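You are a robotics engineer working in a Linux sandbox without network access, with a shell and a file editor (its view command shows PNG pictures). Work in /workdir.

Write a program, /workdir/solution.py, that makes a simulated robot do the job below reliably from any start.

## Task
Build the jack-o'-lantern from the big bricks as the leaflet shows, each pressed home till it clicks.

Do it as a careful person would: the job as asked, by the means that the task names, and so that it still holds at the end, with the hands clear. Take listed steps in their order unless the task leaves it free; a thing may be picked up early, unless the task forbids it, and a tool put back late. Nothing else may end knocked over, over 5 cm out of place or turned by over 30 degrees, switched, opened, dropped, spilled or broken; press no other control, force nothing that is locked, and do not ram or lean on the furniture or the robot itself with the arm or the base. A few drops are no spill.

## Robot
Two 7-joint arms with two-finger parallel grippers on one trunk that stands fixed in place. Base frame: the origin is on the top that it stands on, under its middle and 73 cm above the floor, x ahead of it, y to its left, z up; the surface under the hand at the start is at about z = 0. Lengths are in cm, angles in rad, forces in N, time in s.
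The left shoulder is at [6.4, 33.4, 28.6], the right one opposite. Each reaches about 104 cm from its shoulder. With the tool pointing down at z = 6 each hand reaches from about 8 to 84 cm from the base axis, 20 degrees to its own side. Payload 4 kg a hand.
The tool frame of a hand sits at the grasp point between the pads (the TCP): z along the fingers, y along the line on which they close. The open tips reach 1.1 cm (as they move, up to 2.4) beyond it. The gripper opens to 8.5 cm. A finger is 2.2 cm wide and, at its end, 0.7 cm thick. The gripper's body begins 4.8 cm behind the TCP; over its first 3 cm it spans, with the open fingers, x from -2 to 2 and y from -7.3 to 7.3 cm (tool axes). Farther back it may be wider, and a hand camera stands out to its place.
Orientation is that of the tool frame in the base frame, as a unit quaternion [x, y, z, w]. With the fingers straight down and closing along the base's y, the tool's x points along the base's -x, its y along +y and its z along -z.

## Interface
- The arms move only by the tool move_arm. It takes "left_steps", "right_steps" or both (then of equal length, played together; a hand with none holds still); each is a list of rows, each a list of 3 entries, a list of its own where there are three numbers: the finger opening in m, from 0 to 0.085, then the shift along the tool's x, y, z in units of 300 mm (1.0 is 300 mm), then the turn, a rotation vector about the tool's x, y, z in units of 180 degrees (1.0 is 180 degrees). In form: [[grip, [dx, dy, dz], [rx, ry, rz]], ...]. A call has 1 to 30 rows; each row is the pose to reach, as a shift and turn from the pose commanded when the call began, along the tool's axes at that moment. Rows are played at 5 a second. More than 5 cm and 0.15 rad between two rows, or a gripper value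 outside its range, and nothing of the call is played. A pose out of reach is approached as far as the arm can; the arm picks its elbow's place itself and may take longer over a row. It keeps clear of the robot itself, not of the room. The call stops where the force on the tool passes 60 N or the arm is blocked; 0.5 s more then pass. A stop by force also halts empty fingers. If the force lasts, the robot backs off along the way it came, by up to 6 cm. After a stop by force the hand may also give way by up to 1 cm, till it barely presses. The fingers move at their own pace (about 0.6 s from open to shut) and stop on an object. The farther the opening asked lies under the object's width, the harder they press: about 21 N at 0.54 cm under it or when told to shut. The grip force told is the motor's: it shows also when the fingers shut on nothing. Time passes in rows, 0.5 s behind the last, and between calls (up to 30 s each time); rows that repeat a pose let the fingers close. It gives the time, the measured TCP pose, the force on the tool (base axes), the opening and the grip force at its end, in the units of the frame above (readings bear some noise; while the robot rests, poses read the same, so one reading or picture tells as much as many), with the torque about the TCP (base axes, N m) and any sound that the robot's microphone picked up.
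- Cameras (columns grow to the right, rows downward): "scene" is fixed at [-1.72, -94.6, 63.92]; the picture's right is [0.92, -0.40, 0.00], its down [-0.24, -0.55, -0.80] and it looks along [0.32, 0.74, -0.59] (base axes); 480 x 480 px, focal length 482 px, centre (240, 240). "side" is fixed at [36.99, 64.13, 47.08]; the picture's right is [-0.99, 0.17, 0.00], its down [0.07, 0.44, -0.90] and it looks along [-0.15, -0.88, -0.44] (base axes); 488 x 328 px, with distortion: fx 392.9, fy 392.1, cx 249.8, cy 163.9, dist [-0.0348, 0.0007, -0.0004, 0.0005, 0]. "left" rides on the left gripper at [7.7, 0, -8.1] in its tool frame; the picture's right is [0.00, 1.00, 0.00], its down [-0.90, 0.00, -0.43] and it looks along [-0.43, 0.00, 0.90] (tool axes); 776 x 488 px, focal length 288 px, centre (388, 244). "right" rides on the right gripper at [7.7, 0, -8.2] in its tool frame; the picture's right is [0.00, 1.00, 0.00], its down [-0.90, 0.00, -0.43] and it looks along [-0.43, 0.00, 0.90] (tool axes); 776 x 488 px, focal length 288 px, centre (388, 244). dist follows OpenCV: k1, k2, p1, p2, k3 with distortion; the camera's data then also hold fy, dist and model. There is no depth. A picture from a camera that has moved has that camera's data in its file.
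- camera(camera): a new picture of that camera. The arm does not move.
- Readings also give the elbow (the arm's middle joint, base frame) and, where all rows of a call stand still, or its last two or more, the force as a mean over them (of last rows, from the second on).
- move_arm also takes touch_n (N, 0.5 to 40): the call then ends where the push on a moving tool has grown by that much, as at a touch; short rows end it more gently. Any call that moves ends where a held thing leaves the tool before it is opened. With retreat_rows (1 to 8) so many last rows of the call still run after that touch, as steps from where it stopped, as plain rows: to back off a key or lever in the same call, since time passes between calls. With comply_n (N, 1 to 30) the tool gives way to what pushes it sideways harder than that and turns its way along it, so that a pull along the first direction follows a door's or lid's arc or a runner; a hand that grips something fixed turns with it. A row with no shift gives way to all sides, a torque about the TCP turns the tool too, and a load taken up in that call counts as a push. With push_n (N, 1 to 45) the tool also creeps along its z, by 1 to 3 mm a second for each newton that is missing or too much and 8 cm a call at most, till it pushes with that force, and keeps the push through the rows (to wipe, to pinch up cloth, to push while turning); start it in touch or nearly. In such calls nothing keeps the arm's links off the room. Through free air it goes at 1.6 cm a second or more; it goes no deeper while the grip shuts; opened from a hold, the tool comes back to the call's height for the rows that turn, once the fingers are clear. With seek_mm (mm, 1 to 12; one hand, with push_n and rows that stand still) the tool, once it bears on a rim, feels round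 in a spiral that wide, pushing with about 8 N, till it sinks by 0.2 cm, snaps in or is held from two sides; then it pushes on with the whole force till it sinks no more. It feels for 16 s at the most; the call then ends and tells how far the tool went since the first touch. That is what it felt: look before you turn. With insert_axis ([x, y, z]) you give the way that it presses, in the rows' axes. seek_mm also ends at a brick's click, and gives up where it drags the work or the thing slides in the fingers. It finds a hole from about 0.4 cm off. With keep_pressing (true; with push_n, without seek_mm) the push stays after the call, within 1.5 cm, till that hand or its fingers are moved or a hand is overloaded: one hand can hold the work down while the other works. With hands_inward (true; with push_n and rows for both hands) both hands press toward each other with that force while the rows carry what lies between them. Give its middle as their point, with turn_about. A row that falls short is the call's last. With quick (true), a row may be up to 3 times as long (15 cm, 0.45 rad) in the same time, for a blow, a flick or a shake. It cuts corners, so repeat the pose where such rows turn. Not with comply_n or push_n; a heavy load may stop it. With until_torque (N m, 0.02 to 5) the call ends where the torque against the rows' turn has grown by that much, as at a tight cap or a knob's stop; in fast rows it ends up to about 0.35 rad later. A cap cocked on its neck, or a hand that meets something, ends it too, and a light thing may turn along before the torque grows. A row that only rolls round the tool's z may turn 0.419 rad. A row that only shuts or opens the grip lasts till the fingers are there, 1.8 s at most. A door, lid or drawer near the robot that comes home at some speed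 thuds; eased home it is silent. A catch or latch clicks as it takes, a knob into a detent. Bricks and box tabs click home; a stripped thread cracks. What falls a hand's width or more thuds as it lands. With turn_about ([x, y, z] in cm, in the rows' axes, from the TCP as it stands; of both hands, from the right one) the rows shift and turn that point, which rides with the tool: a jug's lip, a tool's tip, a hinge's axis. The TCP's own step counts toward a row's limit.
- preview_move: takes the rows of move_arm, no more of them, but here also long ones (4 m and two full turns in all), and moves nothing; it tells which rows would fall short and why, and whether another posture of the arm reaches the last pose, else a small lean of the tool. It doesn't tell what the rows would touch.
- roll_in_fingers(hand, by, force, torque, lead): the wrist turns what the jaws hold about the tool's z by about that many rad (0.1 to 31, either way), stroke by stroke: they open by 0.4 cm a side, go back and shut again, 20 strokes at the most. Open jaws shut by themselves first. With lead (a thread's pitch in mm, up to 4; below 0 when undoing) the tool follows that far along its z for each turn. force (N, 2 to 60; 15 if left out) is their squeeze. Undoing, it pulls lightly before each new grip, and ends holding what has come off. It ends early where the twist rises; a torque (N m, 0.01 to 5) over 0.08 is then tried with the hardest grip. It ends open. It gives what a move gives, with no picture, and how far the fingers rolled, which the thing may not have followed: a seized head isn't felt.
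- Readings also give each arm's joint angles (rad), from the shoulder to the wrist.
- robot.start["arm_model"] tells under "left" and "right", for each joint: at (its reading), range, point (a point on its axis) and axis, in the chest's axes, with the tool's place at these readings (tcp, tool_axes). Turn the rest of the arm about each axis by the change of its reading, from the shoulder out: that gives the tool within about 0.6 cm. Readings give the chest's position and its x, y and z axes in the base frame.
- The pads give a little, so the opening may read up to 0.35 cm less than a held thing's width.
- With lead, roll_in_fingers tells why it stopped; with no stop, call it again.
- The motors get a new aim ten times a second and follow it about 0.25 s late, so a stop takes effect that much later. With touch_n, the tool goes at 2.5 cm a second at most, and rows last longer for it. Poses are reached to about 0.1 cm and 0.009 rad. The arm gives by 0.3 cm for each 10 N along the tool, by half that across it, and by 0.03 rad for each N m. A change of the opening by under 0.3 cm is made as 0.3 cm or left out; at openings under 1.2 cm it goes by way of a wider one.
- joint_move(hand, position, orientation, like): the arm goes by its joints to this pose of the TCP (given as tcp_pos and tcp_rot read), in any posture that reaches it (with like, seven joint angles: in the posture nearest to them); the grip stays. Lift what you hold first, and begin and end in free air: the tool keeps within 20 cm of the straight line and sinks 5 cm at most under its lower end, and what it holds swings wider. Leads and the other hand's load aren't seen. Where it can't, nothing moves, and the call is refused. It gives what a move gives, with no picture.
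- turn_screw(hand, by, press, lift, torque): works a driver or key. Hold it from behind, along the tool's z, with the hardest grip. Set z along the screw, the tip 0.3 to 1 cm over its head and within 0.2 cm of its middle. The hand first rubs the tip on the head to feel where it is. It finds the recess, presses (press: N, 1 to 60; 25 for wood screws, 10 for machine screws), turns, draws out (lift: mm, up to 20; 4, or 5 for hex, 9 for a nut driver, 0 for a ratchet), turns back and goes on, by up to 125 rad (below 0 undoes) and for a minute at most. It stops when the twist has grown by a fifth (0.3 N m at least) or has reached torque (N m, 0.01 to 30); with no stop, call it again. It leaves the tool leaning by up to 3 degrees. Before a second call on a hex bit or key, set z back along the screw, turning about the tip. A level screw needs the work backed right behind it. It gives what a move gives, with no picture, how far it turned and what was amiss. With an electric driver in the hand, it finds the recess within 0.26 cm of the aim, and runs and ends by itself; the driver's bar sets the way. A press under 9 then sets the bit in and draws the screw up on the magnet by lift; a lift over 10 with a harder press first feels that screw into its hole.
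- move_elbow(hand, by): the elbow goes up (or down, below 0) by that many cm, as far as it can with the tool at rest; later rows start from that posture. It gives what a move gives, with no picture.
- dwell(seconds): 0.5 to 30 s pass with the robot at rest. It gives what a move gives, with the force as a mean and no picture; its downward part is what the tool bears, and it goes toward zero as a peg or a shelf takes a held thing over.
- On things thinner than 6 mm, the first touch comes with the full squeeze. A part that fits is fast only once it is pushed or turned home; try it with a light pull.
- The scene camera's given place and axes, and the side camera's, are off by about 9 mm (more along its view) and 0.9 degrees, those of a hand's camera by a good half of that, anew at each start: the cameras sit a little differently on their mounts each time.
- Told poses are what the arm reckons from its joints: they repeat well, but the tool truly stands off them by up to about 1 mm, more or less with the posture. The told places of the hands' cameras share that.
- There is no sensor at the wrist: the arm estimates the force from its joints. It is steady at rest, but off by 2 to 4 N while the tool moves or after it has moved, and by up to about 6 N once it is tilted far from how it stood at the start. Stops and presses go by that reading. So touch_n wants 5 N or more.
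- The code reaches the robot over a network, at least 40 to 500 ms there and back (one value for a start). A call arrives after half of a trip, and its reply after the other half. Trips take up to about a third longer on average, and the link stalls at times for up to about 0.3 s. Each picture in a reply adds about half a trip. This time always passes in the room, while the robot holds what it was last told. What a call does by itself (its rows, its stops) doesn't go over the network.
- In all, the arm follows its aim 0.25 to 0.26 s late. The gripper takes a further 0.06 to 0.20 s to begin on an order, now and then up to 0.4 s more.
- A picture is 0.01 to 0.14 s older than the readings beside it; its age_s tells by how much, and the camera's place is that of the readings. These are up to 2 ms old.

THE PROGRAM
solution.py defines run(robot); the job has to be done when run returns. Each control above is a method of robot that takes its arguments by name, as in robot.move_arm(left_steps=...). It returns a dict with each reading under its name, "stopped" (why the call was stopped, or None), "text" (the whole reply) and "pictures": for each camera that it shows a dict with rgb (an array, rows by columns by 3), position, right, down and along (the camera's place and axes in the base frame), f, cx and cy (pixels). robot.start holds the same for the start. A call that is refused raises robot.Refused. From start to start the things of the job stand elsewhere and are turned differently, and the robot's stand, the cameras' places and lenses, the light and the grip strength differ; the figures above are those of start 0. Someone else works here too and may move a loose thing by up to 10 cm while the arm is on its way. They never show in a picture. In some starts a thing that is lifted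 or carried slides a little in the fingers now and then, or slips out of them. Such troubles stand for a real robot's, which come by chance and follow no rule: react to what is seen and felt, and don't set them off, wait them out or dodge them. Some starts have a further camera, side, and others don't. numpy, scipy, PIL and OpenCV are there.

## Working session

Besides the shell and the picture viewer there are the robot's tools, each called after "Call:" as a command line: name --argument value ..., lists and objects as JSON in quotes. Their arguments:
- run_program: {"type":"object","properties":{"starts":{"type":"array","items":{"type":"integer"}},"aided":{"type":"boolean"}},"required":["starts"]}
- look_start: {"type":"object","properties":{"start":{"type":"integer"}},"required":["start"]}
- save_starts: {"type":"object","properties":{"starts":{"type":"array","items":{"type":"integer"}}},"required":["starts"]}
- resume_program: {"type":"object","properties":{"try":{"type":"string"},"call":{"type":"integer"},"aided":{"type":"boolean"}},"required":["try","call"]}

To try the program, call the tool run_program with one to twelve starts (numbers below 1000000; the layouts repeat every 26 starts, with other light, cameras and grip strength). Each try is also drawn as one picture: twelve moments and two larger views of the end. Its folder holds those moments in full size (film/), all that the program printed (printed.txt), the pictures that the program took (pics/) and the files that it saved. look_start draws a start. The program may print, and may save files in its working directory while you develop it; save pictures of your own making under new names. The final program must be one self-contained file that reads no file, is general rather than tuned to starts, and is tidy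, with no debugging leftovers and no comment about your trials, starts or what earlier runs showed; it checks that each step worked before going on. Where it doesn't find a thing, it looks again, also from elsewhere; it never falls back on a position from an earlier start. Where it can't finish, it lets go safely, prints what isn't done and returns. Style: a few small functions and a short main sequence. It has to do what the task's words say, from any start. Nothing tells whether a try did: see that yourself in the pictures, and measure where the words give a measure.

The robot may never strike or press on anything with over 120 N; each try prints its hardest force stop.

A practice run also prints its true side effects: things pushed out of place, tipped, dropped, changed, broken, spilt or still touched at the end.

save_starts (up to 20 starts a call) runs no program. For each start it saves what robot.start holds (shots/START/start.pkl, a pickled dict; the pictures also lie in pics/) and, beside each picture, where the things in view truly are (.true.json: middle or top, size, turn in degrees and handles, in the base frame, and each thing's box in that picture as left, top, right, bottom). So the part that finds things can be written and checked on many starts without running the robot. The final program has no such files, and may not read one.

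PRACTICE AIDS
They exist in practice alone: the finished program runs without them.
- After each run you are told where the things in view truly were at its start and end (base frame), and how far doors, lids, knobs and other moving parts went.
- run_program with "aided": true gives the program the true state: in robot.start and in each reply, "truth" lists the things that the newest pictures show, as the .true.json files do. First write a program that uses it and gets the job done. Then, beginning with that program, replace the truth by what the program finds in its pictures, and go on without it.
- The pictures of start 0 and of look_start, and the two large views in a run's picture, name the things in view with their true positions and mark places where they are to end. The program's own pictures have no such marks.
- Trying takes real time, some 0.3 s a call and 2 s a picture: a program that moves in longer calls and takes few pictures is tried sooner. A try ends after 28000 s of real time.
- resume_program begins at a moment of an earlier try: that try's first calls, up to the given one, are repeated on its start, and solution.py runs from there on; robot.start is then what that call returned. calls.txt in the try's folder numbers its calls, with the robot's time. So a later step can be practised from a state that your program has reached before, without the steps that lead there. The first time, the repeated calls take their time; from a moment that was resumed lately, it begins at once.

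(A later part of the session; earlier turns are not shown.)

Call:
run_program --starts '[1019,1046,1059,1064,1027,1034,1022]'

```text
start 1019: the program ran to its end; ended at 1729 s after 694 calls; force stops 0; side effects: none; picture: runs/039_start1019/film.png
truly, at the start (base frame, cm): green base plate middle [29.0, -26.3, 1.4], turned -177.0 degrees; orange two-by-three brick middle [23.8, -63.5, 2.1], turned 7.0 degrees; orange two-by-three brick middle [16.3, -52.7, 1.8], turned -152.0 degrees; orange two-by-two brick middle [39.8, -65.9, 2.1], turned -74.0 degrees; black two-by-four brick middle [45.6, -26.5, 2.1], turned 140.0 degrees; orange two-by-two brick middle [36.6, -34.7, 2.1], turned -97.0 degrees; orange two-by-three brick middle [32.8, 5.3, 2.1], turned -37.0 degrees; yellow two-by-two brick middle [44.6, -33.3, 2.1], turned 15.0 degrees; orange two-by-three brick middle [45.4, -57.1, 2.1], turned -11.0 degrees; orange one-by-two brick middle [31.9, -16.1, 2.1], turned 30.0 degrees; black two-by-two brick middle [22.5, 1.2, 2.1], turned -154.0 degrees; orange two-by-two brick middle [24.0, -49.4, 2.1], turned -49.0 degrees; black two-by-two brick middle [16.3, 14.0, 1.7], turned 90.0 degrees; orange one-by-two brick middle [41.6, 8.2, 2.1], turned -84.0 degrees; orange two-by-two sloped brick middle [16.2, -18.9, 1.7], turned 138.0 degrees; orange two-by-four brick middle [31.7, 14.8, 2.1], turned 25.0 degrees
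truly, at the end (base frame, cm): green base plate middle [28.9, -26.5, 1.4], turned -177.0 degrees; orange two-by-three brick middle [32.9, -26.3, 6.6], turned 3.0 degrees; orange two-by-three brick middle [24.9, -26.7, 6.6], turned -177.0 degrees; orange two-by-two brick middle [33.7, -26.2, 4.6], turned 3.0 degrees; black two-by-four brick middle [28.9, -26.5, 4.6], turned 3.0 degrees; orange two-by-two brick middle [28.9, -26.5, 8.5], turned -87.0 degrees; orange two-by-three brick middle [26.5, -26.6, 2.7], turned 3.0 degrees; yellow two-by-two brick middle [28.9, -26.5, 6.6], turned 93.0 degrees; orange two-by-three brick middle [31.3, -26.3, 2.7], turned 3.0 degrees; orange one-by-two brick middle [34.5, -26.2, 8.5], turned 93.0 degrees; black two-by-two brick middle [25.7, -26.6, 8.5], turned 3.0 degrees; orange two-by-two brick middle [24.1, -26.7, 4.6], turned -87.0 degrees; black two-by-two brick middle [32.1, -26.3, 8.5], turned 93.0 degrees; orange one-by-two brick middle [23.3, -26.7, 8.5], turned -87.0 degrees; orange two-by-two sloped brick middle [33.7, -26.2, 10.4], turned 3.0 degrees; orange two-by-four brick middle [28.9, -26.5, 10.4], turned 3.0 degrees
Done: all parts are in place and have clicked home.

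start 1046: the program ran to its end; ended at 1239 s after 574 calls; force stops 0; side effects: none; picture: runs/039_start1046/film.png
truly, at the start (base frame, cm): green base plate middle [24.5, 4.8, 1.4], turned -159.0 degrees; orange two-by-three brick middle [35.4, -9.5, 2.1], turned 88.0 degrees; orange two-by-three brick middle [26.4, -27.8, 2.1], turned -10.0 degrees; orange two-by-two brick middle [18.1, -26.8, 2.1], turned 116.0 degrees; black two-by-four brick middle [40.5, 26.9, 2.1], turned 33.0 degrees; orange two-by-two brick middle [46.9, -4.8, 2.1], turned -91.0 degrees; orange two-by-three brick middle [20.1, 47.9, 2.1], turned -58.0 degrees; yellow two-by-two brick middle [43.7, 5.3, 2.1], turned -50.0 degrees; orange two-by-three brick middle [16.6, -17.1, 1.7], turned 112.0 degrees; orange one-by-two brick middle [16.7, 16.2, 1.7], turned 159.0 degrees; black two-by-two brick middle [36.9, 18.4, 2.1], turned -57.0 degrees; orange two-by-two brick middle [33.4, -19.9, 2.1], turned -63.0 degrees; black two-by-two brick middle [43.9, 36.9, 2.1], turned -74.0 degrees; orange one-by-two brick middle [34.9, 33.0, 2.1], turned 96.0 degrees; orange two-by-two sloped brick middle [23.3, 38.7, 2.1], turned 114.0 degrees; orange two-by-four brick middle [38.4, 51.6, 2.1], turned 106.0 degrees
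truly, at the end (base frame, cm): green base plate middle [28.2, 4.9, 1.4], turned -159.0 degrees; orange two-by-three brick middle [26.0, 4.0, 2.7], turned 21.0 degrees; orange two-by-three brick middle [30.5, 5.7, 2.7], turned -159.0 degrees; orange two-by-two brick middle [23.7, 3.2, 4.6], turned 111.0 degrees; black two-by-four brick middle [28.2, 4.9, 4.6], turned 21.0 degrees; orange two-by-two brick middle [28.2, 4.9, 8.5], turned -159.0 degrees; orange two-by-three brick middle [24.5, 3.5, 6.6], turned 21.0 degrees; yellow two-by-two brick middle [28.2, 4.9, 6.6], turned 111.0 degrees; orange two-by-three brick middle [32.0, 6.3, 6.6], turned 21.0 degrees; orange one-by-two brick middle [33.5, 6.9, 8.5], turned -70.0 degrees; black two-by-two brick middle [31.2, 6.0, 8.5], turned -69.0 degrees; orange two-by-two brick middle [32.7, 6.6, 4.6], turned 111.0 degrees; black two-by-two brick middle [25.2, 3.7, 8.5], turned 111.0 degrees; orange one-by-two brick middle [23.0, 2.9, 8.5], turned 111.0 degrees; orange two-by-two sloped brick middle [23.7, 3.2, 10.4], turned -159.0 degrees; orange two-by-four brick middle [28.2, 4.9, 10.4], turned 21.0 degrees
Done: all parts are in place and have clicked home.

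start 1059: the program ran to its end; ended at 1439 s after 695 calls; force stops 0; side effects: none; picture: runs/039_start1059/film.png
truly, at the start (base frame, cm): green base plate middle [21.5, 4.5, 1.4], turned -79.0 degrees; orange two-by-three brick middle [36.6, -27.6, 2.1], turned -175.0 degrees; orange two-by-three brick middle [34.5, 10.4, 2.1], turned -53.0 degrees; orange two-by-two brick middle [27.4, -29.7, 2.1], turned 4.0 degrees; black two-by-four brick middle [45.9, 25.8, 2.1], turned -39.0 degrees; orange two-by-two brick middle [45.5, 3.2, 2.1], turned 58.0 degrees; orange two-by-three brick middle [16.7, 46.0, 1.8], turned 25.0 degrees; yellow two-by-two brick middle [45.2, 15.4, 2.1], turned -34.0 degrees; orange two-by-three brick middle [26.3, -23.0, 2.1], turned 129.0 degrees; orange one-by-two brick middle [36.7, 17.1, 2.1], turned -91.0 degrees; black two-by-two brick middle [18.8, 36.6, 2.1], turned -26.0 degrees; orange two-by-two brick middle [16.9, -29.0, 1.8], turned 106.0 degrees; black two-by-two brick middle [35.5, -0.1, 2.1], turned 104.0 degrees; orange one-by-two brick middle [30.3, 37.1, 2.1], turned -115.0 degrees; orange two-by-two sloped brick middle [44.0, 32.3, 2.1], turned -158.0 degrees; orange two-by-four brick middle [41.1, 37.7, 2.1], turned 173.0 degrees
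truly, at the end (base frame, cm): green base plate middle [25.0, 4.1, 1.4], turned -79.0 degrees; orange two-by-three brick middle [24.2, 8.0, 6.6], turned 101.0 degrees; orange two-by-three brick middle [24.5, 6.4, 2.7], turned -79.0 degrees; orange two-by-two brick middle [25.9, -0.6, 4.6], turned 11.0 degrees; black two-by-four brick middle [25.0, 4.1, 4.6], turned -79.0 degrees; orange two-by-two brick middle [24.1, 8.8, 4.6], turned 101.0 degrees; orange two-by-three brick middle [25.8, 0.2, 6.6], turned 101.0 degrees; yellow two-by-two brick middle [25.0, 4.1, 6.6], turned 11.0 degrees; orange two-by-three brick middle [25.5, 1.7, 2.7], turned 101.0 degrees; orange one-by-two brick middle [23.9, 9.6, 8.5], turned -169.0 degrees; black two-by-two brick middle [25.6, 0.9, 8.5], turned 101.0 degrees; orange two-by-two brick middle [25.0, 4.1, 8.5], turned 11.0 degrees; black two-by-two brick middle [24.4, 7.2, 8.5], turned -79.0 degrees; orange one-by-two brick middle [26.1, -1.4, 8.5], turned -169.0 degrees; orange two-by-two sloped brick middle [24.1, 8.8, 10.4], turned 101.0 degrees; orange two-by-four brick middle [25.0, 4.1, 10.4], turned 101.0 degrees
Done: all parts are in place and have clicked home.

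start 1064: the program ran to its end; ended at 1792 s after 803 calls; force stops 0; side effects: none; picture: runs/039_start1064/film.png
truly, at the start (base frame, cm): green base plate middle [26.0, -25.7, 1.4], turned 163.0 degrees; orange two-by-three brick middle [28.6, -69.9, 2.1], turned 62.0 degrees; orange two-by-three brick middle [33.1, -51.9, 2.1], turned -125.0 degrees; orange two-by-two brick middle [11.7, -56.5, 1.8], turned 131.0 degrees; black two-by-four brick middle [39.1, -25.9, 2.1], turned -90.0 degrees; orange two-by-two brick middle [32.8, -37.3, 2.1], turned 20.0 degrees; orange two-by-three brick middle [27.4, -4.7, 2.1], turned 168.0 degrees; yellow two-by-two brick middle [41.4, -40.6, 2.1], turned 143.0 degrees; orange two-by-three brick middle [40.1, -60.1, 2.1], turned 94.0 degrees; orange one-by-two brick middle [15.9, -2.9, 2.1], turned -39.0 degrees; black two-by-two brick middle [13.7, -12.6, 2.1], turned -85.0 degrees; orange two-by-two brick middle [25.9, -61.9, 2.1], turned -64.0 degrees; black two-by-two brick middle [37.3, 3.0, 2.1], turned -37.0 degrees; orange one-by-two brick middle [15.7, 16.1, 2.1], turned 89.0 degrees; orange two-by-two sloped brick middle [21.8, 3.2, 2.1], turned 89.0 degrees; orange two-by-four brick middle [42.1, 10.1, 2.1], turned 44.0 degrees
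truly, at the end (base frame, cm): green base plate middle [26.1, -26.5, 1.4], turned 162.0 degrees; orange two-by-three brick middle [29.9, -27.7, 6.6], turned -18.0 degrees; orange two-by-three brick middle [28.4, -27.2, 2.7], turned -18.0 degrees; orange two-by-two brick middle [30.7, -28.0, 4.6], turned 72.0 degrees; black two-by-four brick middle [26.1, -26.5, 4.6], turned -18.0 degrees; orange two-by-two brick middle [21.5, -25.0, 4.6], turned 72.0 degrees; orange two-by-three brick middle [23.8, -25.8, 2.7], turned 162.0 degrees; yellow two-by-two brick middle [26.1, -26.5, 6.6], turned -108.0 degrees; orange two-by-three brick middle [22.3, -25.3, 6.6], turned 162.0 degrees; orange one-by-two brick middle [20.8, -24.8, 8.5], turned 72.0 degrees; black two-by-two brick middle [23.1, -25.5, 8.5], turned 72.0 degrees; orange two-by-two brick middle [26.1, -26.5, 8.5], turned 162.0 degrees; black two-by-two brick middle [29.2, -27.5, 8.5], turned -18.0 degrees; orange one-by-two brick middle [31.4, -28.2, 8.5], turned 72.0 degrees; orange two-by-two sloped brick middle [21.6, -25.0, 10.4], turned 162.0 degrees; orange two-by-four brick middle [26.1, -26.5, 10.4], turned -18.0 degrees
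Done: all parts are in place and have clicked home.

start 1027: the program ran to its end; ended at 1757 s after 790 calls; force stops 0; side effects: none; picture: runs/039_start1027/film.png
truly, at the start (base frame, cm): green base plate middle [24.2, -1.5, 1.4], turned 102.0 degrees; orange two-by-three brick middle [27.0, -39.9, 2.1], turned 113.0 degrees; orange two-by-three brick middle [35.1, -37.0, 2.1], turned -139.0 degrees; orange two-by-two brick middle [29.5, -25.6, 2.1], turned -175.0 degrees; black two-by-four brick middle [41.9, 12.0, 2.1], turned 140.0 degrees; orange two-by-two brick middle [38.6, -1.6, 2.1], turned 81.0 degrees; orange two-by-three brick middle [14.5, 26.1, 2.1], turned 65.0 degrees; yellow two-by-two brick middle [40.5, 4.8, 2.1], turned 40.0 degrees; orange two-by-three brick middle [16.5, -25.3, 2.1], turned -127.0 degrees; orange one-by-two brick middle [12.0, 43.4, 1.7], turned 10.0 degrees; black two-by-two brick middle [14.9, 37.4, 2.1], turned -35.0 degrees; orange two-by-two brick middle [35.8, -30.4, 2.1], turned -87.0 degrees; black two-by-two brick middle [18.6, 15.8, 2.1], turned -57.0 degrees; orange one-by-two brick middle [10.7, 12.6, 0.8], turned -73.0 degrees; orange two-by-two sloped brick middle [29.4, 36.9, 2.1], turned -170.0 degrees; orange two-by-four brick middle [36.1, 43.2, 2.1], turned -62.0 degrees
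truly, at the end (base frame, cm): green base plate middle [24.1, -1.8, 1.4], turned 102.0 degrees; orange two-by-three brick middle [24.9, -5.8, 6.6], turned 102.0 degrees; orange two-by-three brick middle [23.6, 0.5, 2.7], turned -78.0 degrees; orange two-by-two brick middle [25.1, -6.5, 4.6], turned 102.0 degrees; black two-by-four brick middle [24.1, -1.8, 4.6], turned 102.0 degrees; orange two-by-two brick middle [23.1, 2.9, 4.6], turned 102.0 degrees; orange two-by-three brick middle [23.3, 2.1, 6.6], turned 102.0 degrees; yellow two-by-two brick middle [24.1, -1.8, 6.6], turned -168.0 degrees; orange two-by-three brick middle [24.6, -4.2, 2.7], turned 102.0 degrees; orange one-by-two brick middle [25.3, -7.3, 8.5], turned -168.0 degrees; black two-by-two brick middle [24.8, -5.0, 8.5], turned 102.0 degrees; orange two-by-two brick middle [24.1, -1.8, 8.5], turned -78.0 degrees; black two-by-two brick middle [23.5, 1.3, 8.5], turned -78.0 degrees; orange one-by-two brick middle [23.0, 3.6, 8.5], turned -168.0 degrees; orange two-by-two sloped brick middle [25.1, -6.5, 10.4], turned -78.0 degrees; orange two-by-four brick middle [24.1, -1.8, 10.4], turned -78.0 degrees
Done: all parts are in place and have clicked home.

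start 1034: the program ran to its end; ended at 1669 s after 749 calls; force stops 0; side effects: none; picture: runs/039_start1034/film.png
truly, at the start (base frame, cm): green base plate middle [15.7, -16.7, 1.2], turned -104.0 degrees; orange two-by-three brick middle [30.0, 2.3, 2.1], turned 80.0 degrees; orange two-by-three brick middle [38.2, -40.7, 2.1], turned 1.0 degrees; orange two-by-two brick middle [31.5, -41.7, 2.1], turned -22.0 degrees; black two-by-four brick middle [43.0, 16.0, 2.1], turned 80.0 degrees; orange two-by-two brick middle [46.3, -9.0, 2.1], turned 162.0 degrees; orange two-by-three brick middle [32.7, 12.4, 2.1], turned -151.0 degrees; yellow two-by-two brick middle [39.9, 7.3, 2.1], turned -59.0 degrees; orange two-by-three brick middle [29.5, -29.0, 2.1], turned -72.0 degrees; orange one-by-two brick middle [20.7, 12.5, 2.1], turned 122.0 degrees; black two-by-two brick middle [22.5, 5.9, 2.1], turned -61.0 degrees; orange two-by-two brick middle [32.2, -7.7, 2.1], turned -127.0 degrees; black two-by-two brick middle [20.8, 40.6, 2.1], turned 153.0 degrees; orange one-by-two brick middle [39.1, 25.1, 2.1], turned 157.0 degrees; orange two-by-two sloped brick middle [29.1, 35.0, 2.1], turned -87.0 degrees; orange two-by-four brick middle [46.3, 29.8, 2.1], turned -2.0 degrees
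truly, at the end (base frame, cm): green base plate middle [25.6, -17.0, 1.4], turned -105.0 degrees; orange two-by-three brick middle [26.2, -14.7, 2.7], turned -105.0 degrees; orange two-by-three brick middle [24.6, -20.9, 6.6], turned -105.0 degrees; orange two-by-two brick middle [25.6, -17.0, 8.5], turned 75.0 degrees; black two-by-four brick middle [25.6, -17.0, 4.6], turned 75.0 degrees; orange two-by-two brick middle [24.4, -21.6, 4.6], turned 165.0 degrees; orange two-by-three brick middle [26.6, -13.1, 6.6], turned -104.0 degrees; yellow two-by-two brick middle [25.6, -17.0, 6.6], turned -15.0 degrees; orange two-by-three brick middle [25.0, -19.3, 2.7], turned -105.0 degrees; orange one-by-two brick middle [24.2, -22.4, 8.5], turned -14.0 degrees; black two-by-two brick middle [26.4, -13.9, 8.5], turned -104.0 degrees; orange two-by-two brick middle [26.8, -12.3, 4.6], turned -104.0 degrees; black two-by-two brick middle [24.8, -20.1, 8.5], turned 75.0 degrees; orange one-by-two brick middle [27.0, -11.6, 8.5], turned 166.0 degrees; orange two-by-two sloped brick middle [24.4, -21.6, 10.4], turned -105.0 degrees; orange two-by-four brick middle [25.6, -17.0, 10.4], turned -105.0 degrees
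Done: all parts are in place and have clicked home.

start 1022: the program ran to its end; ended at 1690 s after 761 calls; force stops 0; side effects: none; picture: runs/039_start1022/film.png
truly, at the start (base frame, cm): green base plate middle [27.2, -14.3, 1.4], turned 2.0 degrees; orange two-by-three brick middle [39.7, -42.6, 2.1], turned 10.0 degrees; orange two-by-three brick middle [27.4, -27.6, 2.1], turned -69.0 degrees; orange two-by-two brick middle [36.0, -28.8, 2.1], turned 164.0 degrees; black two-by-four brick middle [39.6, 7.3, 2.1], turned 136.0 degrees; orange two-by-two brick middle [42.6, -6.8, 2.1], turned 58.0 degrees; orange two-by-three brick middle [29.6, 5.8, 2.1], turned 64.0 degrees; yellow two-by-two brick middle [38.4, -14.7, 2.1], turned -93.0 degrees; orange two-by-three brick middle [20.4, -28.2, 2.1], turned 66.0 degrees; orange one-by-two brick middle [24.4, 12.2, 2.1], turned 44.0 degrees; black two-by-two brick middle [38.0, 25.4, 2.1], turned -137.0 degrees; orange two-by-two brick middle [26.3, -34.8, 2.1], turned -47.0 degrees; black two-by-two brick middle [27.0, 35.9, 2.1], turned 22.0 degrees; orange one-by-two brick middle [16.6, 26.5, 0.8], turned -84.0 degrees; orange two-by-two sloped brick middle [36.9, 41.5, 2.1], turned -7.0 degrees; orange two-by-four brick middle [48.2, 33.4, 2.1], turned -64.0 degrees
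truly, at the end (base frame, cm): green base plate middle [27.0, -14.1, 1.4], turned 1.0 degrees; orange two-by-three brick middle [31.0, -14.0, 6.6], turned 1.0 degrees; orange two-by-three brick middle [29.4, -14.0, 2.7], turned 1.0 degrees; orange two-by-two brick middle [27.0, -14.1, 8.5], turned 91.0 degrees; black two-by-four brick middle [27.0, -14.1, 4.6], turned 1.0 degrees; orange two-by-two brick middle [22.2, -14.2, 4.6], turned 1.0 degrees; orange two-by-three brick middle [24.6, -14.1, 2.7], turned -179.0 degrees; yellow two-by-two brick middle [27.0, -14.1, 6.6], turned -179.0 degrees; orange two-by-three brick middle [23.0, -14.2, 6.6], turned -179.0 degrees; orange one-by-two brick middle [21.4, -14.2, 8.5], turned -89.0 degrees; black two-by-two brick middle [23.8, -14.2, 8.5], turned -179.0 degrees; orange two-by-two brick middle [31.8, -14.0, 4.6], turned 91.0 degrees; black two-by-two brick middle [30.2, -14.0, 8.5], turned 91.0 degrees; orange one-by-two brick middle [32.6, -14.0, 8.5], turned 91.0 degrees; orange two-by-two sloped brick middle [22.2, -14.2, 10.4], turned -179.0 degrees; orange two-by-four brick middle [27.0, -14.1, 10.4], turned 1.0 degrees
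Done: all parts are in place and have clicked home.
```

```bash
cd /workdir; for d in runs/039*; do echo "== $d inj $(grep -c INJECTED $d/log.txt)"; grep 'TROUBLE\|HEARD.*pop\|UNWIND\|search\|settle.* 80 \|take.* move.*lean [0-9][0-9]' $d/log.txt | sed 's/ at site-rel.*//; s/TROUBLE //' | cut -c1-100; done
```

```text
== runs/039_start1019 inj 7
[147] INJECTED slip of orange 2x2
[227] take orange 2x3 [ 16.4 -52.7   1.5] right move tilt 19 lean 13 cost 0.9
[248] INJECTED slip of orange 2x3
[349] INJECTED slip of black 2x2
[369] INJECTED slip of black 2x2
[392] the black 2x2 has slid in the fingers [ 25.7 -26.9  11.2]
[395] INJECTED slip of black 2x2
[417] INJECTED slip of black 2x2
[428] search black 2x2 [ 27. -24.  15.]
[437]   settle black 2x2 80 4 -> black 2x2 240 0.84 54 [ 27.8 -23.5   2.9] 1
[445] INJECTED slip of black 2x2
[584] take orange slope [ 16.3 -18.9   1.5] left move tilt 18 lean 15 cost 0.6
== runs/039_start1022 inj 7
[99] INJECTED slip of black 2x4
[119] INJECTED slip of black 2x4
[128] search black 2x4 [ 27. -14.  10.]
[137]   settle black 2x4 80 4 -> black 2x4 483 0.84 116 [26.9 -7.6  2.3] 180
[139] take black 2x4 [27.  -7.6  2.3] right move tilt 30 lean 180 cost 2.1
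[146] INJECTED slip of black 2x4
[157] take black 2x4 [27.5  2.5  2.5] right move tilt 30 lean 90 cost 2.1
[164] INJECTED slip of black 2x4
[210] INJECTED slip of orange 2x2
[232] the orange 2x2 has slid in the fingers [ 22.7 -14.5   7.3]
[253] the hand does not hold a orange 2x2 as planned [25.6 -0.5  7. ]
[256] INJECTED slip of orange 2x2
[288] INJECTED slip of orange 2x2
[298] search orange 2x2 [ 32. -14.  10.]
[306]   settle orange 2x2 80 4 -> orange 2x2 352 0.83 79 [ 36.  -10.5   3.1] 90
[409] the orange 2x2 is no longer where it was [39.  -7.1  9.3]
[418] search orange 2x2 [39. -7.  9.]
[427]   settle orange 2x2 80 4 -> orange 2x2 273 0.77 111 [ 36.  -10.4   3. ] 89
[429] take orange 2x2 [ 36.1 -10.4   3. ] right move tilt 29 lean 89 cost 1.0
[442] take orange 2x2 [ 45.9 -10.2   2.5] right move tilt 30 lean 90 cost 1.7
[541] take orange 2x1 [16.7 26.5  1. ] right move tilt 15 lean 72 cost 1.4
[561] the orange 2x1 has slid in the fingers [ 33.2 -14.1  13.8]
[565] the right hand did not get through: stopped in row 16 (right hand): the held thing left the to
[575] take orange 2x1 [44.  -5.8  1.7] right move tilt 30 lean 90 cost 1.9
== runs/039_start1027 inj 7
[57] take brown 2x2 [11.6  3.3  1.4] left move tilt 30 lean 21 cost 0.9
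[64] INJECTED slip of brown 2x2
[79] the jaws did not close on the brown 2x2 [18.1 -9.6  3.9]
[98] INJECTED slip of orange 2x3
[235] INJECTED slip of yellow 2x2
[253] INJECTED slip of yellow 2x2
[262] search yellow 2x2 [26. -1. 11.]
[271]   settle yellow 2x2 80 4 -> yellow 2x2 380 0.9 38 [27.5 -0.9  2.9] 0
[279] INJECTED slip of yellow 2x2
[352] INJECTED slip of orange 2x3
[474] the black 2x2 has slid in the fingers [24.8 -5.2 10.9]
[525] take orange 2x1 [11.1 12.6  0.8] right move tilt 33 lean 90 cost 2.9
[544] INJECTED slip of orange 2x1
[586] take orange 2x1 [12.1 43.3  1.5] left move tilt 38 lean 22 cost 5.0
== runs/039_start1034 inj 7
[72] search base plate [ 26. -17.   1.]
[284] INJECTED slip of black 2x2
[320] INJECTED slip of black 2x2
[329]   settle black 2x2 4 3 -> black 2x2 194 0.77 80 [28.2 21.4  2.3] 180
[331] take black 2x2 [28.3 21.4  2.3] left move tilt 30 lean 180 cost 1.8
[343] take black 2x2 [40.1 15.6  2.5] left move tilt 30 lean 90 cost 1.9
[349] INJECTED slip of black 2x2
[360] take black 2x2 [40.2 17.6  2.5] left move tilt 30 lean 90 cost 1.9
[379] INJECTED slip of black 2x2
[394] take black 2x2 [40.7 -6.7  2.5] left move tilt 30 lean 90 cost 2.0
[414] INJECTED slip of black 2x2
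[427] take black 2x2 [ 39.5 -22.    2.5] right move tilt 33 lean 90 cost 2.9
[485] INJECTED slip of orange 2x1
[494] search orange 2x1 [ 23. -15.  15.]
[512] the orange 2x1 has slid in the fingers [ 23.9 -22.9  13.9]
[520] INJECTED slip of orange 2x1
[533] take orange 2x1 [ 35.6 -16.4   1.7] right move tilt 15 lean 90 cost 0.6
[545] take orange 2x1 [ 40.2 -16.4   1.7] right move tilt 15 lean 90 cost 0.6
[558] take orange 2x1 [ 40.1 -16.3   1.7] right move tilt 33 lean 90 cost 3.0
[667] take green 2x3 plate [17.4 19.7  0.9] right move tilt 4 lean 18 cost 1.1
== runs/039_start1046 inj 3
[62] search base plate [29.  5.  1.]
[301] search orange 2x1 [29. 51.  2.]
[340] INJECTED slip of orange 2x1
[407] INJECTED slip of orange slope
[426] INJECTED slip of orange slope
[435] search orange slope [32.  6. 16.]
[444]   settle orange slope 80 4 -> orange slope 345 0.91 31 [32.8  6.7 10.6] 3
== runs/039_start1059 inj 6
[61] search base plate [25.  4.  1.]
[215] take orange 2x3 [16.6 45.9  1.5] left move tilt 30 lean 13 cost 0.8
[251] take orange 2x2 [ 16.8 -29.2   1.5] left move tilt 16 lean 19 cost 0.6
[287] INJECTED slip of black 2x2
[316] INJECTED slip of black 2x2
[326] search black 2x2 [29.  7. 14.]
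[337] take black 2x2 [35.1  2.8  2.3] left move tilt 30 lean 179 cost 1.7
[344] INJECTED slip of black 2x2
[355] take black 2x2 [32.8  7.9  2.4] left move tilt 33 lean 90 cost 3.5
[375] INJECTED slip of black 2x2
[385] search black 2x2 [29.  8. 14.]
[394]   settle black 2x2 80 4 -> black 2x2 279 0.82 79 [31.6  2.2  2.6] 166
[396] take black 2x2 [31.7  2.2  2.6] left move tilt 41 lean 167 cost 2.2
[408] take black 2x2 [38.1  7.2  2.5] left move tilt 30 lean 90 cost 1.9
[444] INJECTED slip of black 2x2
[524] INJECTED slip of orange 2x1
[537] take orange 2x1 [29.4 -9.4  1.7] left move tilt 30 lean 89 cost 1.9
== runs/039_start1064 inj 7
[56] the green 2x3 plate is no longer where it was [ 30.3 -31.8   9.9]
[186] take orange 2x2 [ 11.7 -56.5   1.5] right move tilt 19 lean 16 cost 0.6
[225] the right hand did not get through: stopped in row 5 (right hand): the held thing left the too
[256] INJECTED slip of yellow 2x2
[267] search yellow 2x2 [ 26. -26.  12.]
[288] INJECTED slip of yellow 2x2
[301] take yellow 2x2 [ 29.8 -18.4   2.5] right move tilt 15 lean 90 cost 0.6
[307] INJECTED slip of yellow 2x2
[327] the hand does not hold a yellow 2x2 as planned [ 28.6 -14.4   7.4]
[335] INJECTED slip of yellow 2x2
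[464] INJECTED slip of orange 2x2
[496] the orange 2x2 has slid in the fingers [ 26.  -26.1  13.9]
[518] INJECTED slip of orange 2x2
[575] INJECTED slip of black 2x2
```

```bash
cd /workdir && ls && wc -l src/*.py && cat mk.sh && cat src/a_shapes.py
```

```text
col.py
cropm.py
dbg.py
dv.py
ed.py
exp.py
exp2.py
exp3.py
keep
lib_dev.py
mk.sh
mont.py
off.py
ol.py
pics
runs
shots
slip.py
sm.sh
solution.py
src
st.py
start0
stray.py
t1.py
t10.py
t11.py
t12.py
t13.py
t14.py
t15.py
t16.py
t2.py
t20.py
t21.py
t22.py
t23.py
t3.py
t30.py
t31.py
t32.py
t33.py
t34.py
t35.py
t36.py
t4.py
t40.py
t41.py
t42.py
t43.py
t44.py
t5.py
t6.py
t7.py
t8.py
t9.py
tmp
tools_montage.py
tools_truth.py
  181 src/a_shapes.py
  116 src/b_vision.py
  241 src/c_arm.py
  418 src/d_room.py
  247 src/e_plan.py
  443 src/f_job.py
 1646 total
#!/bin/bash
cd /workdir && cat src/[a-f]_*.py dbg.py $1 > solution.py && python -c "import ast;ast.parse(open('solution.py').read())" && wc -l solution.py
"""Builds the leaflet's jack-o'-lantern from the big bricks, guided by the two hand cameras.

Lengths are in cm, angles in degrees, poses are 4x4 matrices in the base frame.
"""
import contextlib
import itertools
from collections import namedtuple

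import cv2
import numpy as np
from scipy.ndimage import gaussian_filter, maximum_filter
from scipy.optimize import least_squares
from scipy.spatial import ConvexHull, cKDTree
from scipy.spatial.transform import Rotation

PITCH, BRICK, PLATE = 1.6, 1.92, 0.64
STUD_HEIGHT, STUD_RADIUS, HOLE_RADIUS, WALL, LIP = 0.43, 0.47, 0.28, 0.3, 0.7
MAT_TOP = 0.9
AROUND = np.array([(np.cos(t), np.sin(t), 0) for t in np.arange(8) * np.pi / 4])


# ---------------------------------------------------------------- poses

def pose(xyz=(0, 0, 0), turn=(0, 0, 0)):
    """The pose with this position and this rotation vector."""
    T = np.eye(4)
    T[:3, :3] = Rotation.from_rotvec(np.array(turn, float), degrees=True).as_matrix()
    T[:3, 3] = xyz
    return T


def turn_of(T):
    return Rotation.from_matrix(T[:3, :3]).as_rotvec(degrees=True)


def twist_of(T):
    return np.concatenate([T[:3, 3], turn_of(T)])


def near(a, b, distance, angle):
    off = twist_of(inv(a) @ b)
    return norm(off[:3]) < distance and norm(off[3:]) < angle


def moved(T, points):
    return points @ T[:3, :3].T + T[:3, 3]


def heading(vector):
    return np.degrees(np.arctan2(vector[1], vector[0]))


def lean_of(T):
    """How far the pose's z axis is off the vertical."""
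    return np.degrees(np.arccos(np.clip(T[2, 2], -1, 1)))


def wrapped(angle):
    return (angle + 180) % 360 - 180


def lattice(*axes):
    return np.stack(np.meshgrid(*axes, indexing="ij"), -1).reshape(-1, len(axes))


inv, norm = np.linalg.inv, np.linalg.norm


# ---------------------------------------------------------------- parts

class Shape:
    """A convex prism along y with studs; its origin is the middle of its underside."""

    def __init__(self, name, colour, cols, rows, height, top="studs"):
        self.name, self.colour, self.height, self.top = name, colour, height, top
        self.half = a, b = np.array([cols, rows]) * PITCH / 2 - 0.03
        crest = [(a, LIP), (0, height)] if top == "slope" else [(a, height)]
        profile = [(-a, 0), (a, 0), *crest, (-a, height)]
        front, back = (np.array([(x, y, z) for x, z in profile]) for y in (-b, b))
        self.planes = np.unique(ConvexHull([*front, *back]).equations.round(6), axis=0)
        stud_cols = {"studs": cols, "slope": 1, "smooth": 0}[top]
        self.studs = [np.array([(i - (cols - 1) / 2) * PITCH, (j - (rows - 1) / 2) * PITCH, height + STUD_HEIGHT])
                      for i in range(stud_cols) for j in range(rows)]
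        self.outline = np.vstack([front, back, *(stud + STUD_RADIUS * AROUND for stud in self.studs)])
        self.middle, self.extent = np.array([0, 0, height / 2]), np.array([a, b, height / 2])
        self.turns = 1 if top == "slope" else 4 if cols == rows else 2

        # Edge samples: point, direction, and whether it lies on the rim of a dark hole, in a stud or in a tube below.
        hollow = np.array([(1, 1, 0), (1, -1, 0), (-1, -1, 0), (-1, 1, 0)]) * (a - WALL, b - WALL, 0)
        tubes = (lattice(range(1, cols), range(1, rows), [0]) - (cols / 2, rows / 2, 0)) * PITCH if rows == 2 else []
        samples = []
        for p, q in [*zip(front, back), *(side for loop in (front, back, hollow) for side in zip(loop, np.roll(loop, 1, 0)))]:
            count = max(1, round(norm(q - p) / 0.3))
            samples += [(*(p + (q - p) * (k + 0.5) / count), *(q - p) / norm(q - p), 0) for k in range(count)]
        samples += [(*(stud + HOLE_RADIUS * r), -r[1], r[0], 0, 1) for stud in self.studs for r in AROUND]
        samples += [(*(tube + STUD_RADIUS * r), r[1], -r[0], 0, 1) for tube in tubes for r in AROUND]
        self.edges = np.array(samples)

    def between_faces(self, axis):
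        """The middle and the half size of the box in which the part has two opposite faces across this axis."""
        low, high = np.array([*-self.half, 0]), np.array([*self.half, self.height])
        if axis == 2 and self.studs:
            high[2] += STUD_HEIGHT
        if self.top == "slope":
            high = np.minimum(high, [(np.inf, np.inf, LIP), (0.8, np.inf, np.inf), (0, np.inf, np.inf)][axis])
        return (low + high) / 2, (high - low) / 2


class Body(namedtuple("Body", "shape pose")):
    """A part in a pose; it equals only itself."""

    __eq__, __hash__ = object.__eq__, object.__hash__


BASE = Shape("base plate", "green", 10, 6, PLATE)
ORANGE_1, ORANGE_2, ORANGE_3, ORANGE_4 = (Shape(f"orange 2x{n}", "orange", n, 2, BRICK) for n in (1, 2, 3, 4))
BLACK_2, BLACK_4 = (Shape(f"black 2x{n}", "black", n, 2, BRICK) for n in (2, 4))
YELLOW = Shape("yellow 2x2", "yellow", 2, 2, BRICK)
SLOPE = Shape("orange slope", "orange", 2, 2, BRICK, "slope")
LEAF = Shape("green 2x3 plate", "green", 3, 2, PLATE)
STALK = Shape("brown 2x2", "brown", 2, 2, BRICK)
TILE = Shape("brown tile", "brown", 2, 2, PLATE, "smooth")

# The leaflet, step by step: each part with its middle, in studs from the middle of the base plate.
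COURSES = [
    [(ORANGE_3, -1.5), (ORANGE_3, 1.5)],
    [(BLACK_4, 0), (ORANGE_2, -3), (ORANGE_2, 3)],
    [(YELLOW, 0), (ORANGE_3, -2.5), (ORANGE_3, 2.5)],
    [(ORANGE_2, 0), (BLACK_2, -2), (BLACK_2, 2), (ORANGE_1, -3.5), (ORANGE_1, 3.5)],
    [(ORANGE_4, 0), (SLOPE, -3), (SLOPE, 3)],
    [(LEAF, -0.5)],
    [(STALK, 0)],
    [(TILE, 0)],
]
LEVELS = PLATE + np.cumsum([0] + [course[0][0].height for course in COURSES])
SEATS = [Body(shape, pose((at * PITCH, 0, level), (0, 0, 180 * (shape is SLOPE and at < 0))))
         for course, level in zip(COURSES, LEVELS) for shape, at in course]
KINDS = list(dict.fromkeys(seat.shape for seat in SEATS))


def placed(bodies, T):
    return [Body(shape, T @ at) for shape, at in bodies]


def middle_of(body):
    return moved(body.pose, body.shape.middle)


def edge_points(bodies):
    return np.vstack([np.empty((0, 3))] + [moved(at, shape.edges[:, :3]) for shape, at in bodies])


def studs_under(seat):
    studs = [moved(inv(seat.pose) @ at, stud) for shape, at in (Body(BASE, np.eye(4)), *SEATS) for stud in shape.studs]
    return int((abs(np.array(studs) - (0, 0, STUD_HEIGHT)) < (*seat.shape.half, 0.1)).all(1).sum())


def topmost(seats):
    """Those of the seats that no other one covers."""
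    return [seat for seat in seats if not any(
        at[2, 3] > seat.pose[2, 3] and abs(at[0, 3] - seat.pose[0, 3]) < shape.half[0] + seat.shape.half[0]
        for shape, at in seats)]


def inside(body, points):
    return (moved(inv(body.pose), points) @ body.shape.planes[:, :3].T + body.shape.planes[:, 3]).max(1) < 0


def hidden(points, eye, solids):
    """Which points are hidden from the eye by any of the solids, each given as (planes, pose)."""
    out = np.zeros(len(points), bool)
    for planes, T in solids:
        back = inv(T)
        local = moved(back, points)
        height = local @ planes[:, :3].T + planes[:, 3] + 0.015
        rate = (moved(back, eye) - local) @ planes[:, :3].T + 1e-12
        cross = -height / rate
        enter = np.where(rate < 0, cross, 0).max(1).clip(0)
        leave = np.where(rate > 0, cross, 1).min(1)
        out |= enter < leave
    return out
```

```bash
cd /workdir && cat src/b_vision.py
```

```text
# ---------------------------------------------------------------- pictures

class View:
    """A picture with the pose of its camera and the solids that block parts of it."""

    def __init__(self, picture, mount, blockers=()):
        self.told = np.eye(4)
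        self.told[:3] = np.column_stack([picture[key] for key in ("right", "down", "along", "position")])
        self.told[:3, :3] = Rotation.from_matrix(self.told[:3, :3]).as_matrix()
        self.remount(mount)
        self.f, self.centre = picture["f"], np.array([picture["cx"], picture["cy"]]) - 0.5
        self.size, self.blockers = picture["rgb"].shape[:2], list(blockers)
        rgb = picture["rgb"].astype(np.float32)
        self.linear = cv2.GaussianBlur((rgb / 255 + 0.04) ** 2.3, (0, 0), 0.7)

        # Against the picture's own grey and as logarithms: red over green, green over blue, and green.
        logs = np.log(cv2.GaussianBlur(rgb, (0, 0), 0.7) + 4)
        neutral = (np.ptp(logs, axis=2) < 0.5) & (logs[..., 1] > 4)
        red, green, blue = np.moveaxis(logs - np.median(logs[neutral] if neutral.any() else logs[0], axis=0), 2, 0)
        self.warm, self.deep, self.light = np.array([red - green, green - blue, green], np.float16)

    def remount(self, mount):
        self.pose = self.told @ mount
        self.eye = self.pose[:3, 3]

    def colour_masks(self):
        warm, red = self.warm, self.warm + self.light
        glare = (warm > 0.12) & (warm > self.deep + 0.08) & (red > 0.15)
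        masks = {("green",): warm < -0.35,
                 ("orange",): (warm > 0.8) | (warm > 0.45) & (red > -0.3) | glare,
                 ("yellow",): (warm > 0.1) & (warm < 0.45) & (self.deep > 1.1) & (red > -0.5),
                 ("black", "brown"): (warm > -0.35) & (warm < 0.8) & np.where(warm > 0.35, red < -0.3, self.light < -1.15)}
        return {colours: cv2.morphologyEx(mask.astype(np.uint8), cv2.MORPH_OPEN, np.ones((3, 3))) > 0
                for colours, mask in masks.items()}

    def project(self, points):
        local = (points - self.eye) @ self.pose[:3, :3]
        return self.centre + self.f * local[..., :2] / local[..., 2:].clip(0.1)

    def scale_at(self, point):
        """Pixels per cm at this point."""
        return self.f / max((point - self.eye) @ self.pose[:3, 2], 1)

    def on_level(self, pixels, z):
        """Where the rays through these pixels meet the height z."""
        flat = (np.asarray(pixels, float) - self.centre) / self.f
        rays = flat @ self.pose[:3, :2].T + self.pose[:3, 2]
        return self.eye + rays * (z - self.eye[2]) / np.minimum(rays[..., 2:], -0.05)

    def sample(self, pixels):
        return cv2.remap(self.linear, pixels.astype(np.float32), None, cv2.INTER_LINEAR, borderMode=cv2.BORDER_REPLICATE)

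    def shows(self, points, margin=4, solids=()):
        pixels = self.project(points)
        inside = ((pixels > margin) & (pixels < np.array(self.size[::-1]) - margin)).all(1)
        return inside & ~hidden(points, self.eye, [*self.blockers, *solids])

    def edges_near(self, points, directions, is_rim, reach):
        """Looks across each model edge: how far the picture's edge is (px), its contrast, and px per cm of shift."""
        pixels = self.project(points)
        along = self.project(points + 0.01 * directions) - pixels
        across = np.column_stack([along[:, 1], -along[:, 0]]) / norm(along, axis=1, keepdims=True).clip(1e-9)
        steps = np.arange(-reach - 1.5, reach + 1.6, 0.5)
        profile = self.sample(pixels[:, None] + steps[:, None] * across[:, None])
        change = profile[:, 2:] - profile[:, :-2]
        contrast = 3.5 * norm(change / profile[:, 1:-1] ** 0.78, axis=2)[:, 1:-1]
        contrast[is_rim[:, None] & (change.sum(2)[:, 1:-1] > 0)] = 0

        # An edge is located in linear light, where blur does not shift it toward its dark side.
        slope = norm(change, axis=2)
        left, mid, right = slope[:, :-2], slope[:, 1:-1], slope[:, 2:]
        contrast[(mid < left) | (mid <= right)] = 0
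        best = np.arange(len(points)), (contrast * np.exp(-0.5 * (steps[2:-2] / reach) ** 2)).argmax(1)
        bend = np.minimum(left[best] + right[best] - 2 * mid[best], -1e-9)
        offset = steps[2:-2][best[1]] + 0.25 * np.clip((left[best] - right[best]) / bend, -1, 1)
        gain = np.column_stack([((self.project(points + 0.01 * axis) - pixels) * across).sum(1) for axis in np.eye(3)])
        return offset, contrast[best], gain * 100


Fit = namedtuple("Fit", "pose found missing share")


def fit(bodies, guess, views, leeway, around=()):
    """Moves a rigid group of bodies, which those around it may hide in part, until its edges lie on the pictures' edges.

    leeway says how far each of the six coordinates, in the group's axes, may be off the guess.
    found and missing count the visible edge samples with and without a match.
    """
    points = edge_points(bodies)
    directions = np.vstack([shape.edges[:, 3:6] @ at[:3, :3].T for shape, at in bodies])
    is_rim = np.concatenate([shape.edges[:, 6] > 0 for shape, _ in bodies])
    stiffness, T = np.diag(1 / np.square(np.array(leeway, float))), guess
    scale = max(view.scale_at(guess[:3, 3]) for view in views)
    for stage, reach in enumerate(np.maximum((0.4 * scale, 0.25 * scale, 0.12 * scale, 0), (4, 3, 2, 1.5))):
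        solids = [(shape.planes, at) for shape, at in (*placed(bodies, T), *around)]
        shown = [view.shows(moved(T, points), solids=solids) & ~(is_rim & (stage == 0)) for view in views]
        for _ in range(3):
            normal, pull = stiffness.copy(), -stiffness @ twist_of(inv(guess) @ T)
            found = missing = 0
            for view, use in zip(views, shown):
                if not use.any():
                    continue
                offset, contrast, gain = view.edges_near(moved(T, points[use]), directions[use] @ T[:3, :3].T,
                                                         is_rim[use], reach)
                gain = gain @ T[:3, :3]
                rows = np.hstack([gain, np.radians(np.cross(points[use], gain))])
                weight = contrast ** 2 / (contrast ** 2 + 0.5 ** 2) / (1 + (2 * offset / reach) ** 2) / reach ** 2
                normal += rows.T @ (rows * weight[:, None])
                pull += rows.T @ (offset * weight)
                matched = (np.abs(offset) < 1) & (contrast > 0.35)
                found, missing = found + matched.sum(), missing + (~matched).sum()
            step = np.linalg.solve(normal, pull)
            T = T @ pose(step[:3], step[3:])
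    return Fit(T, found, missing, found / (found + missing + 1))
```

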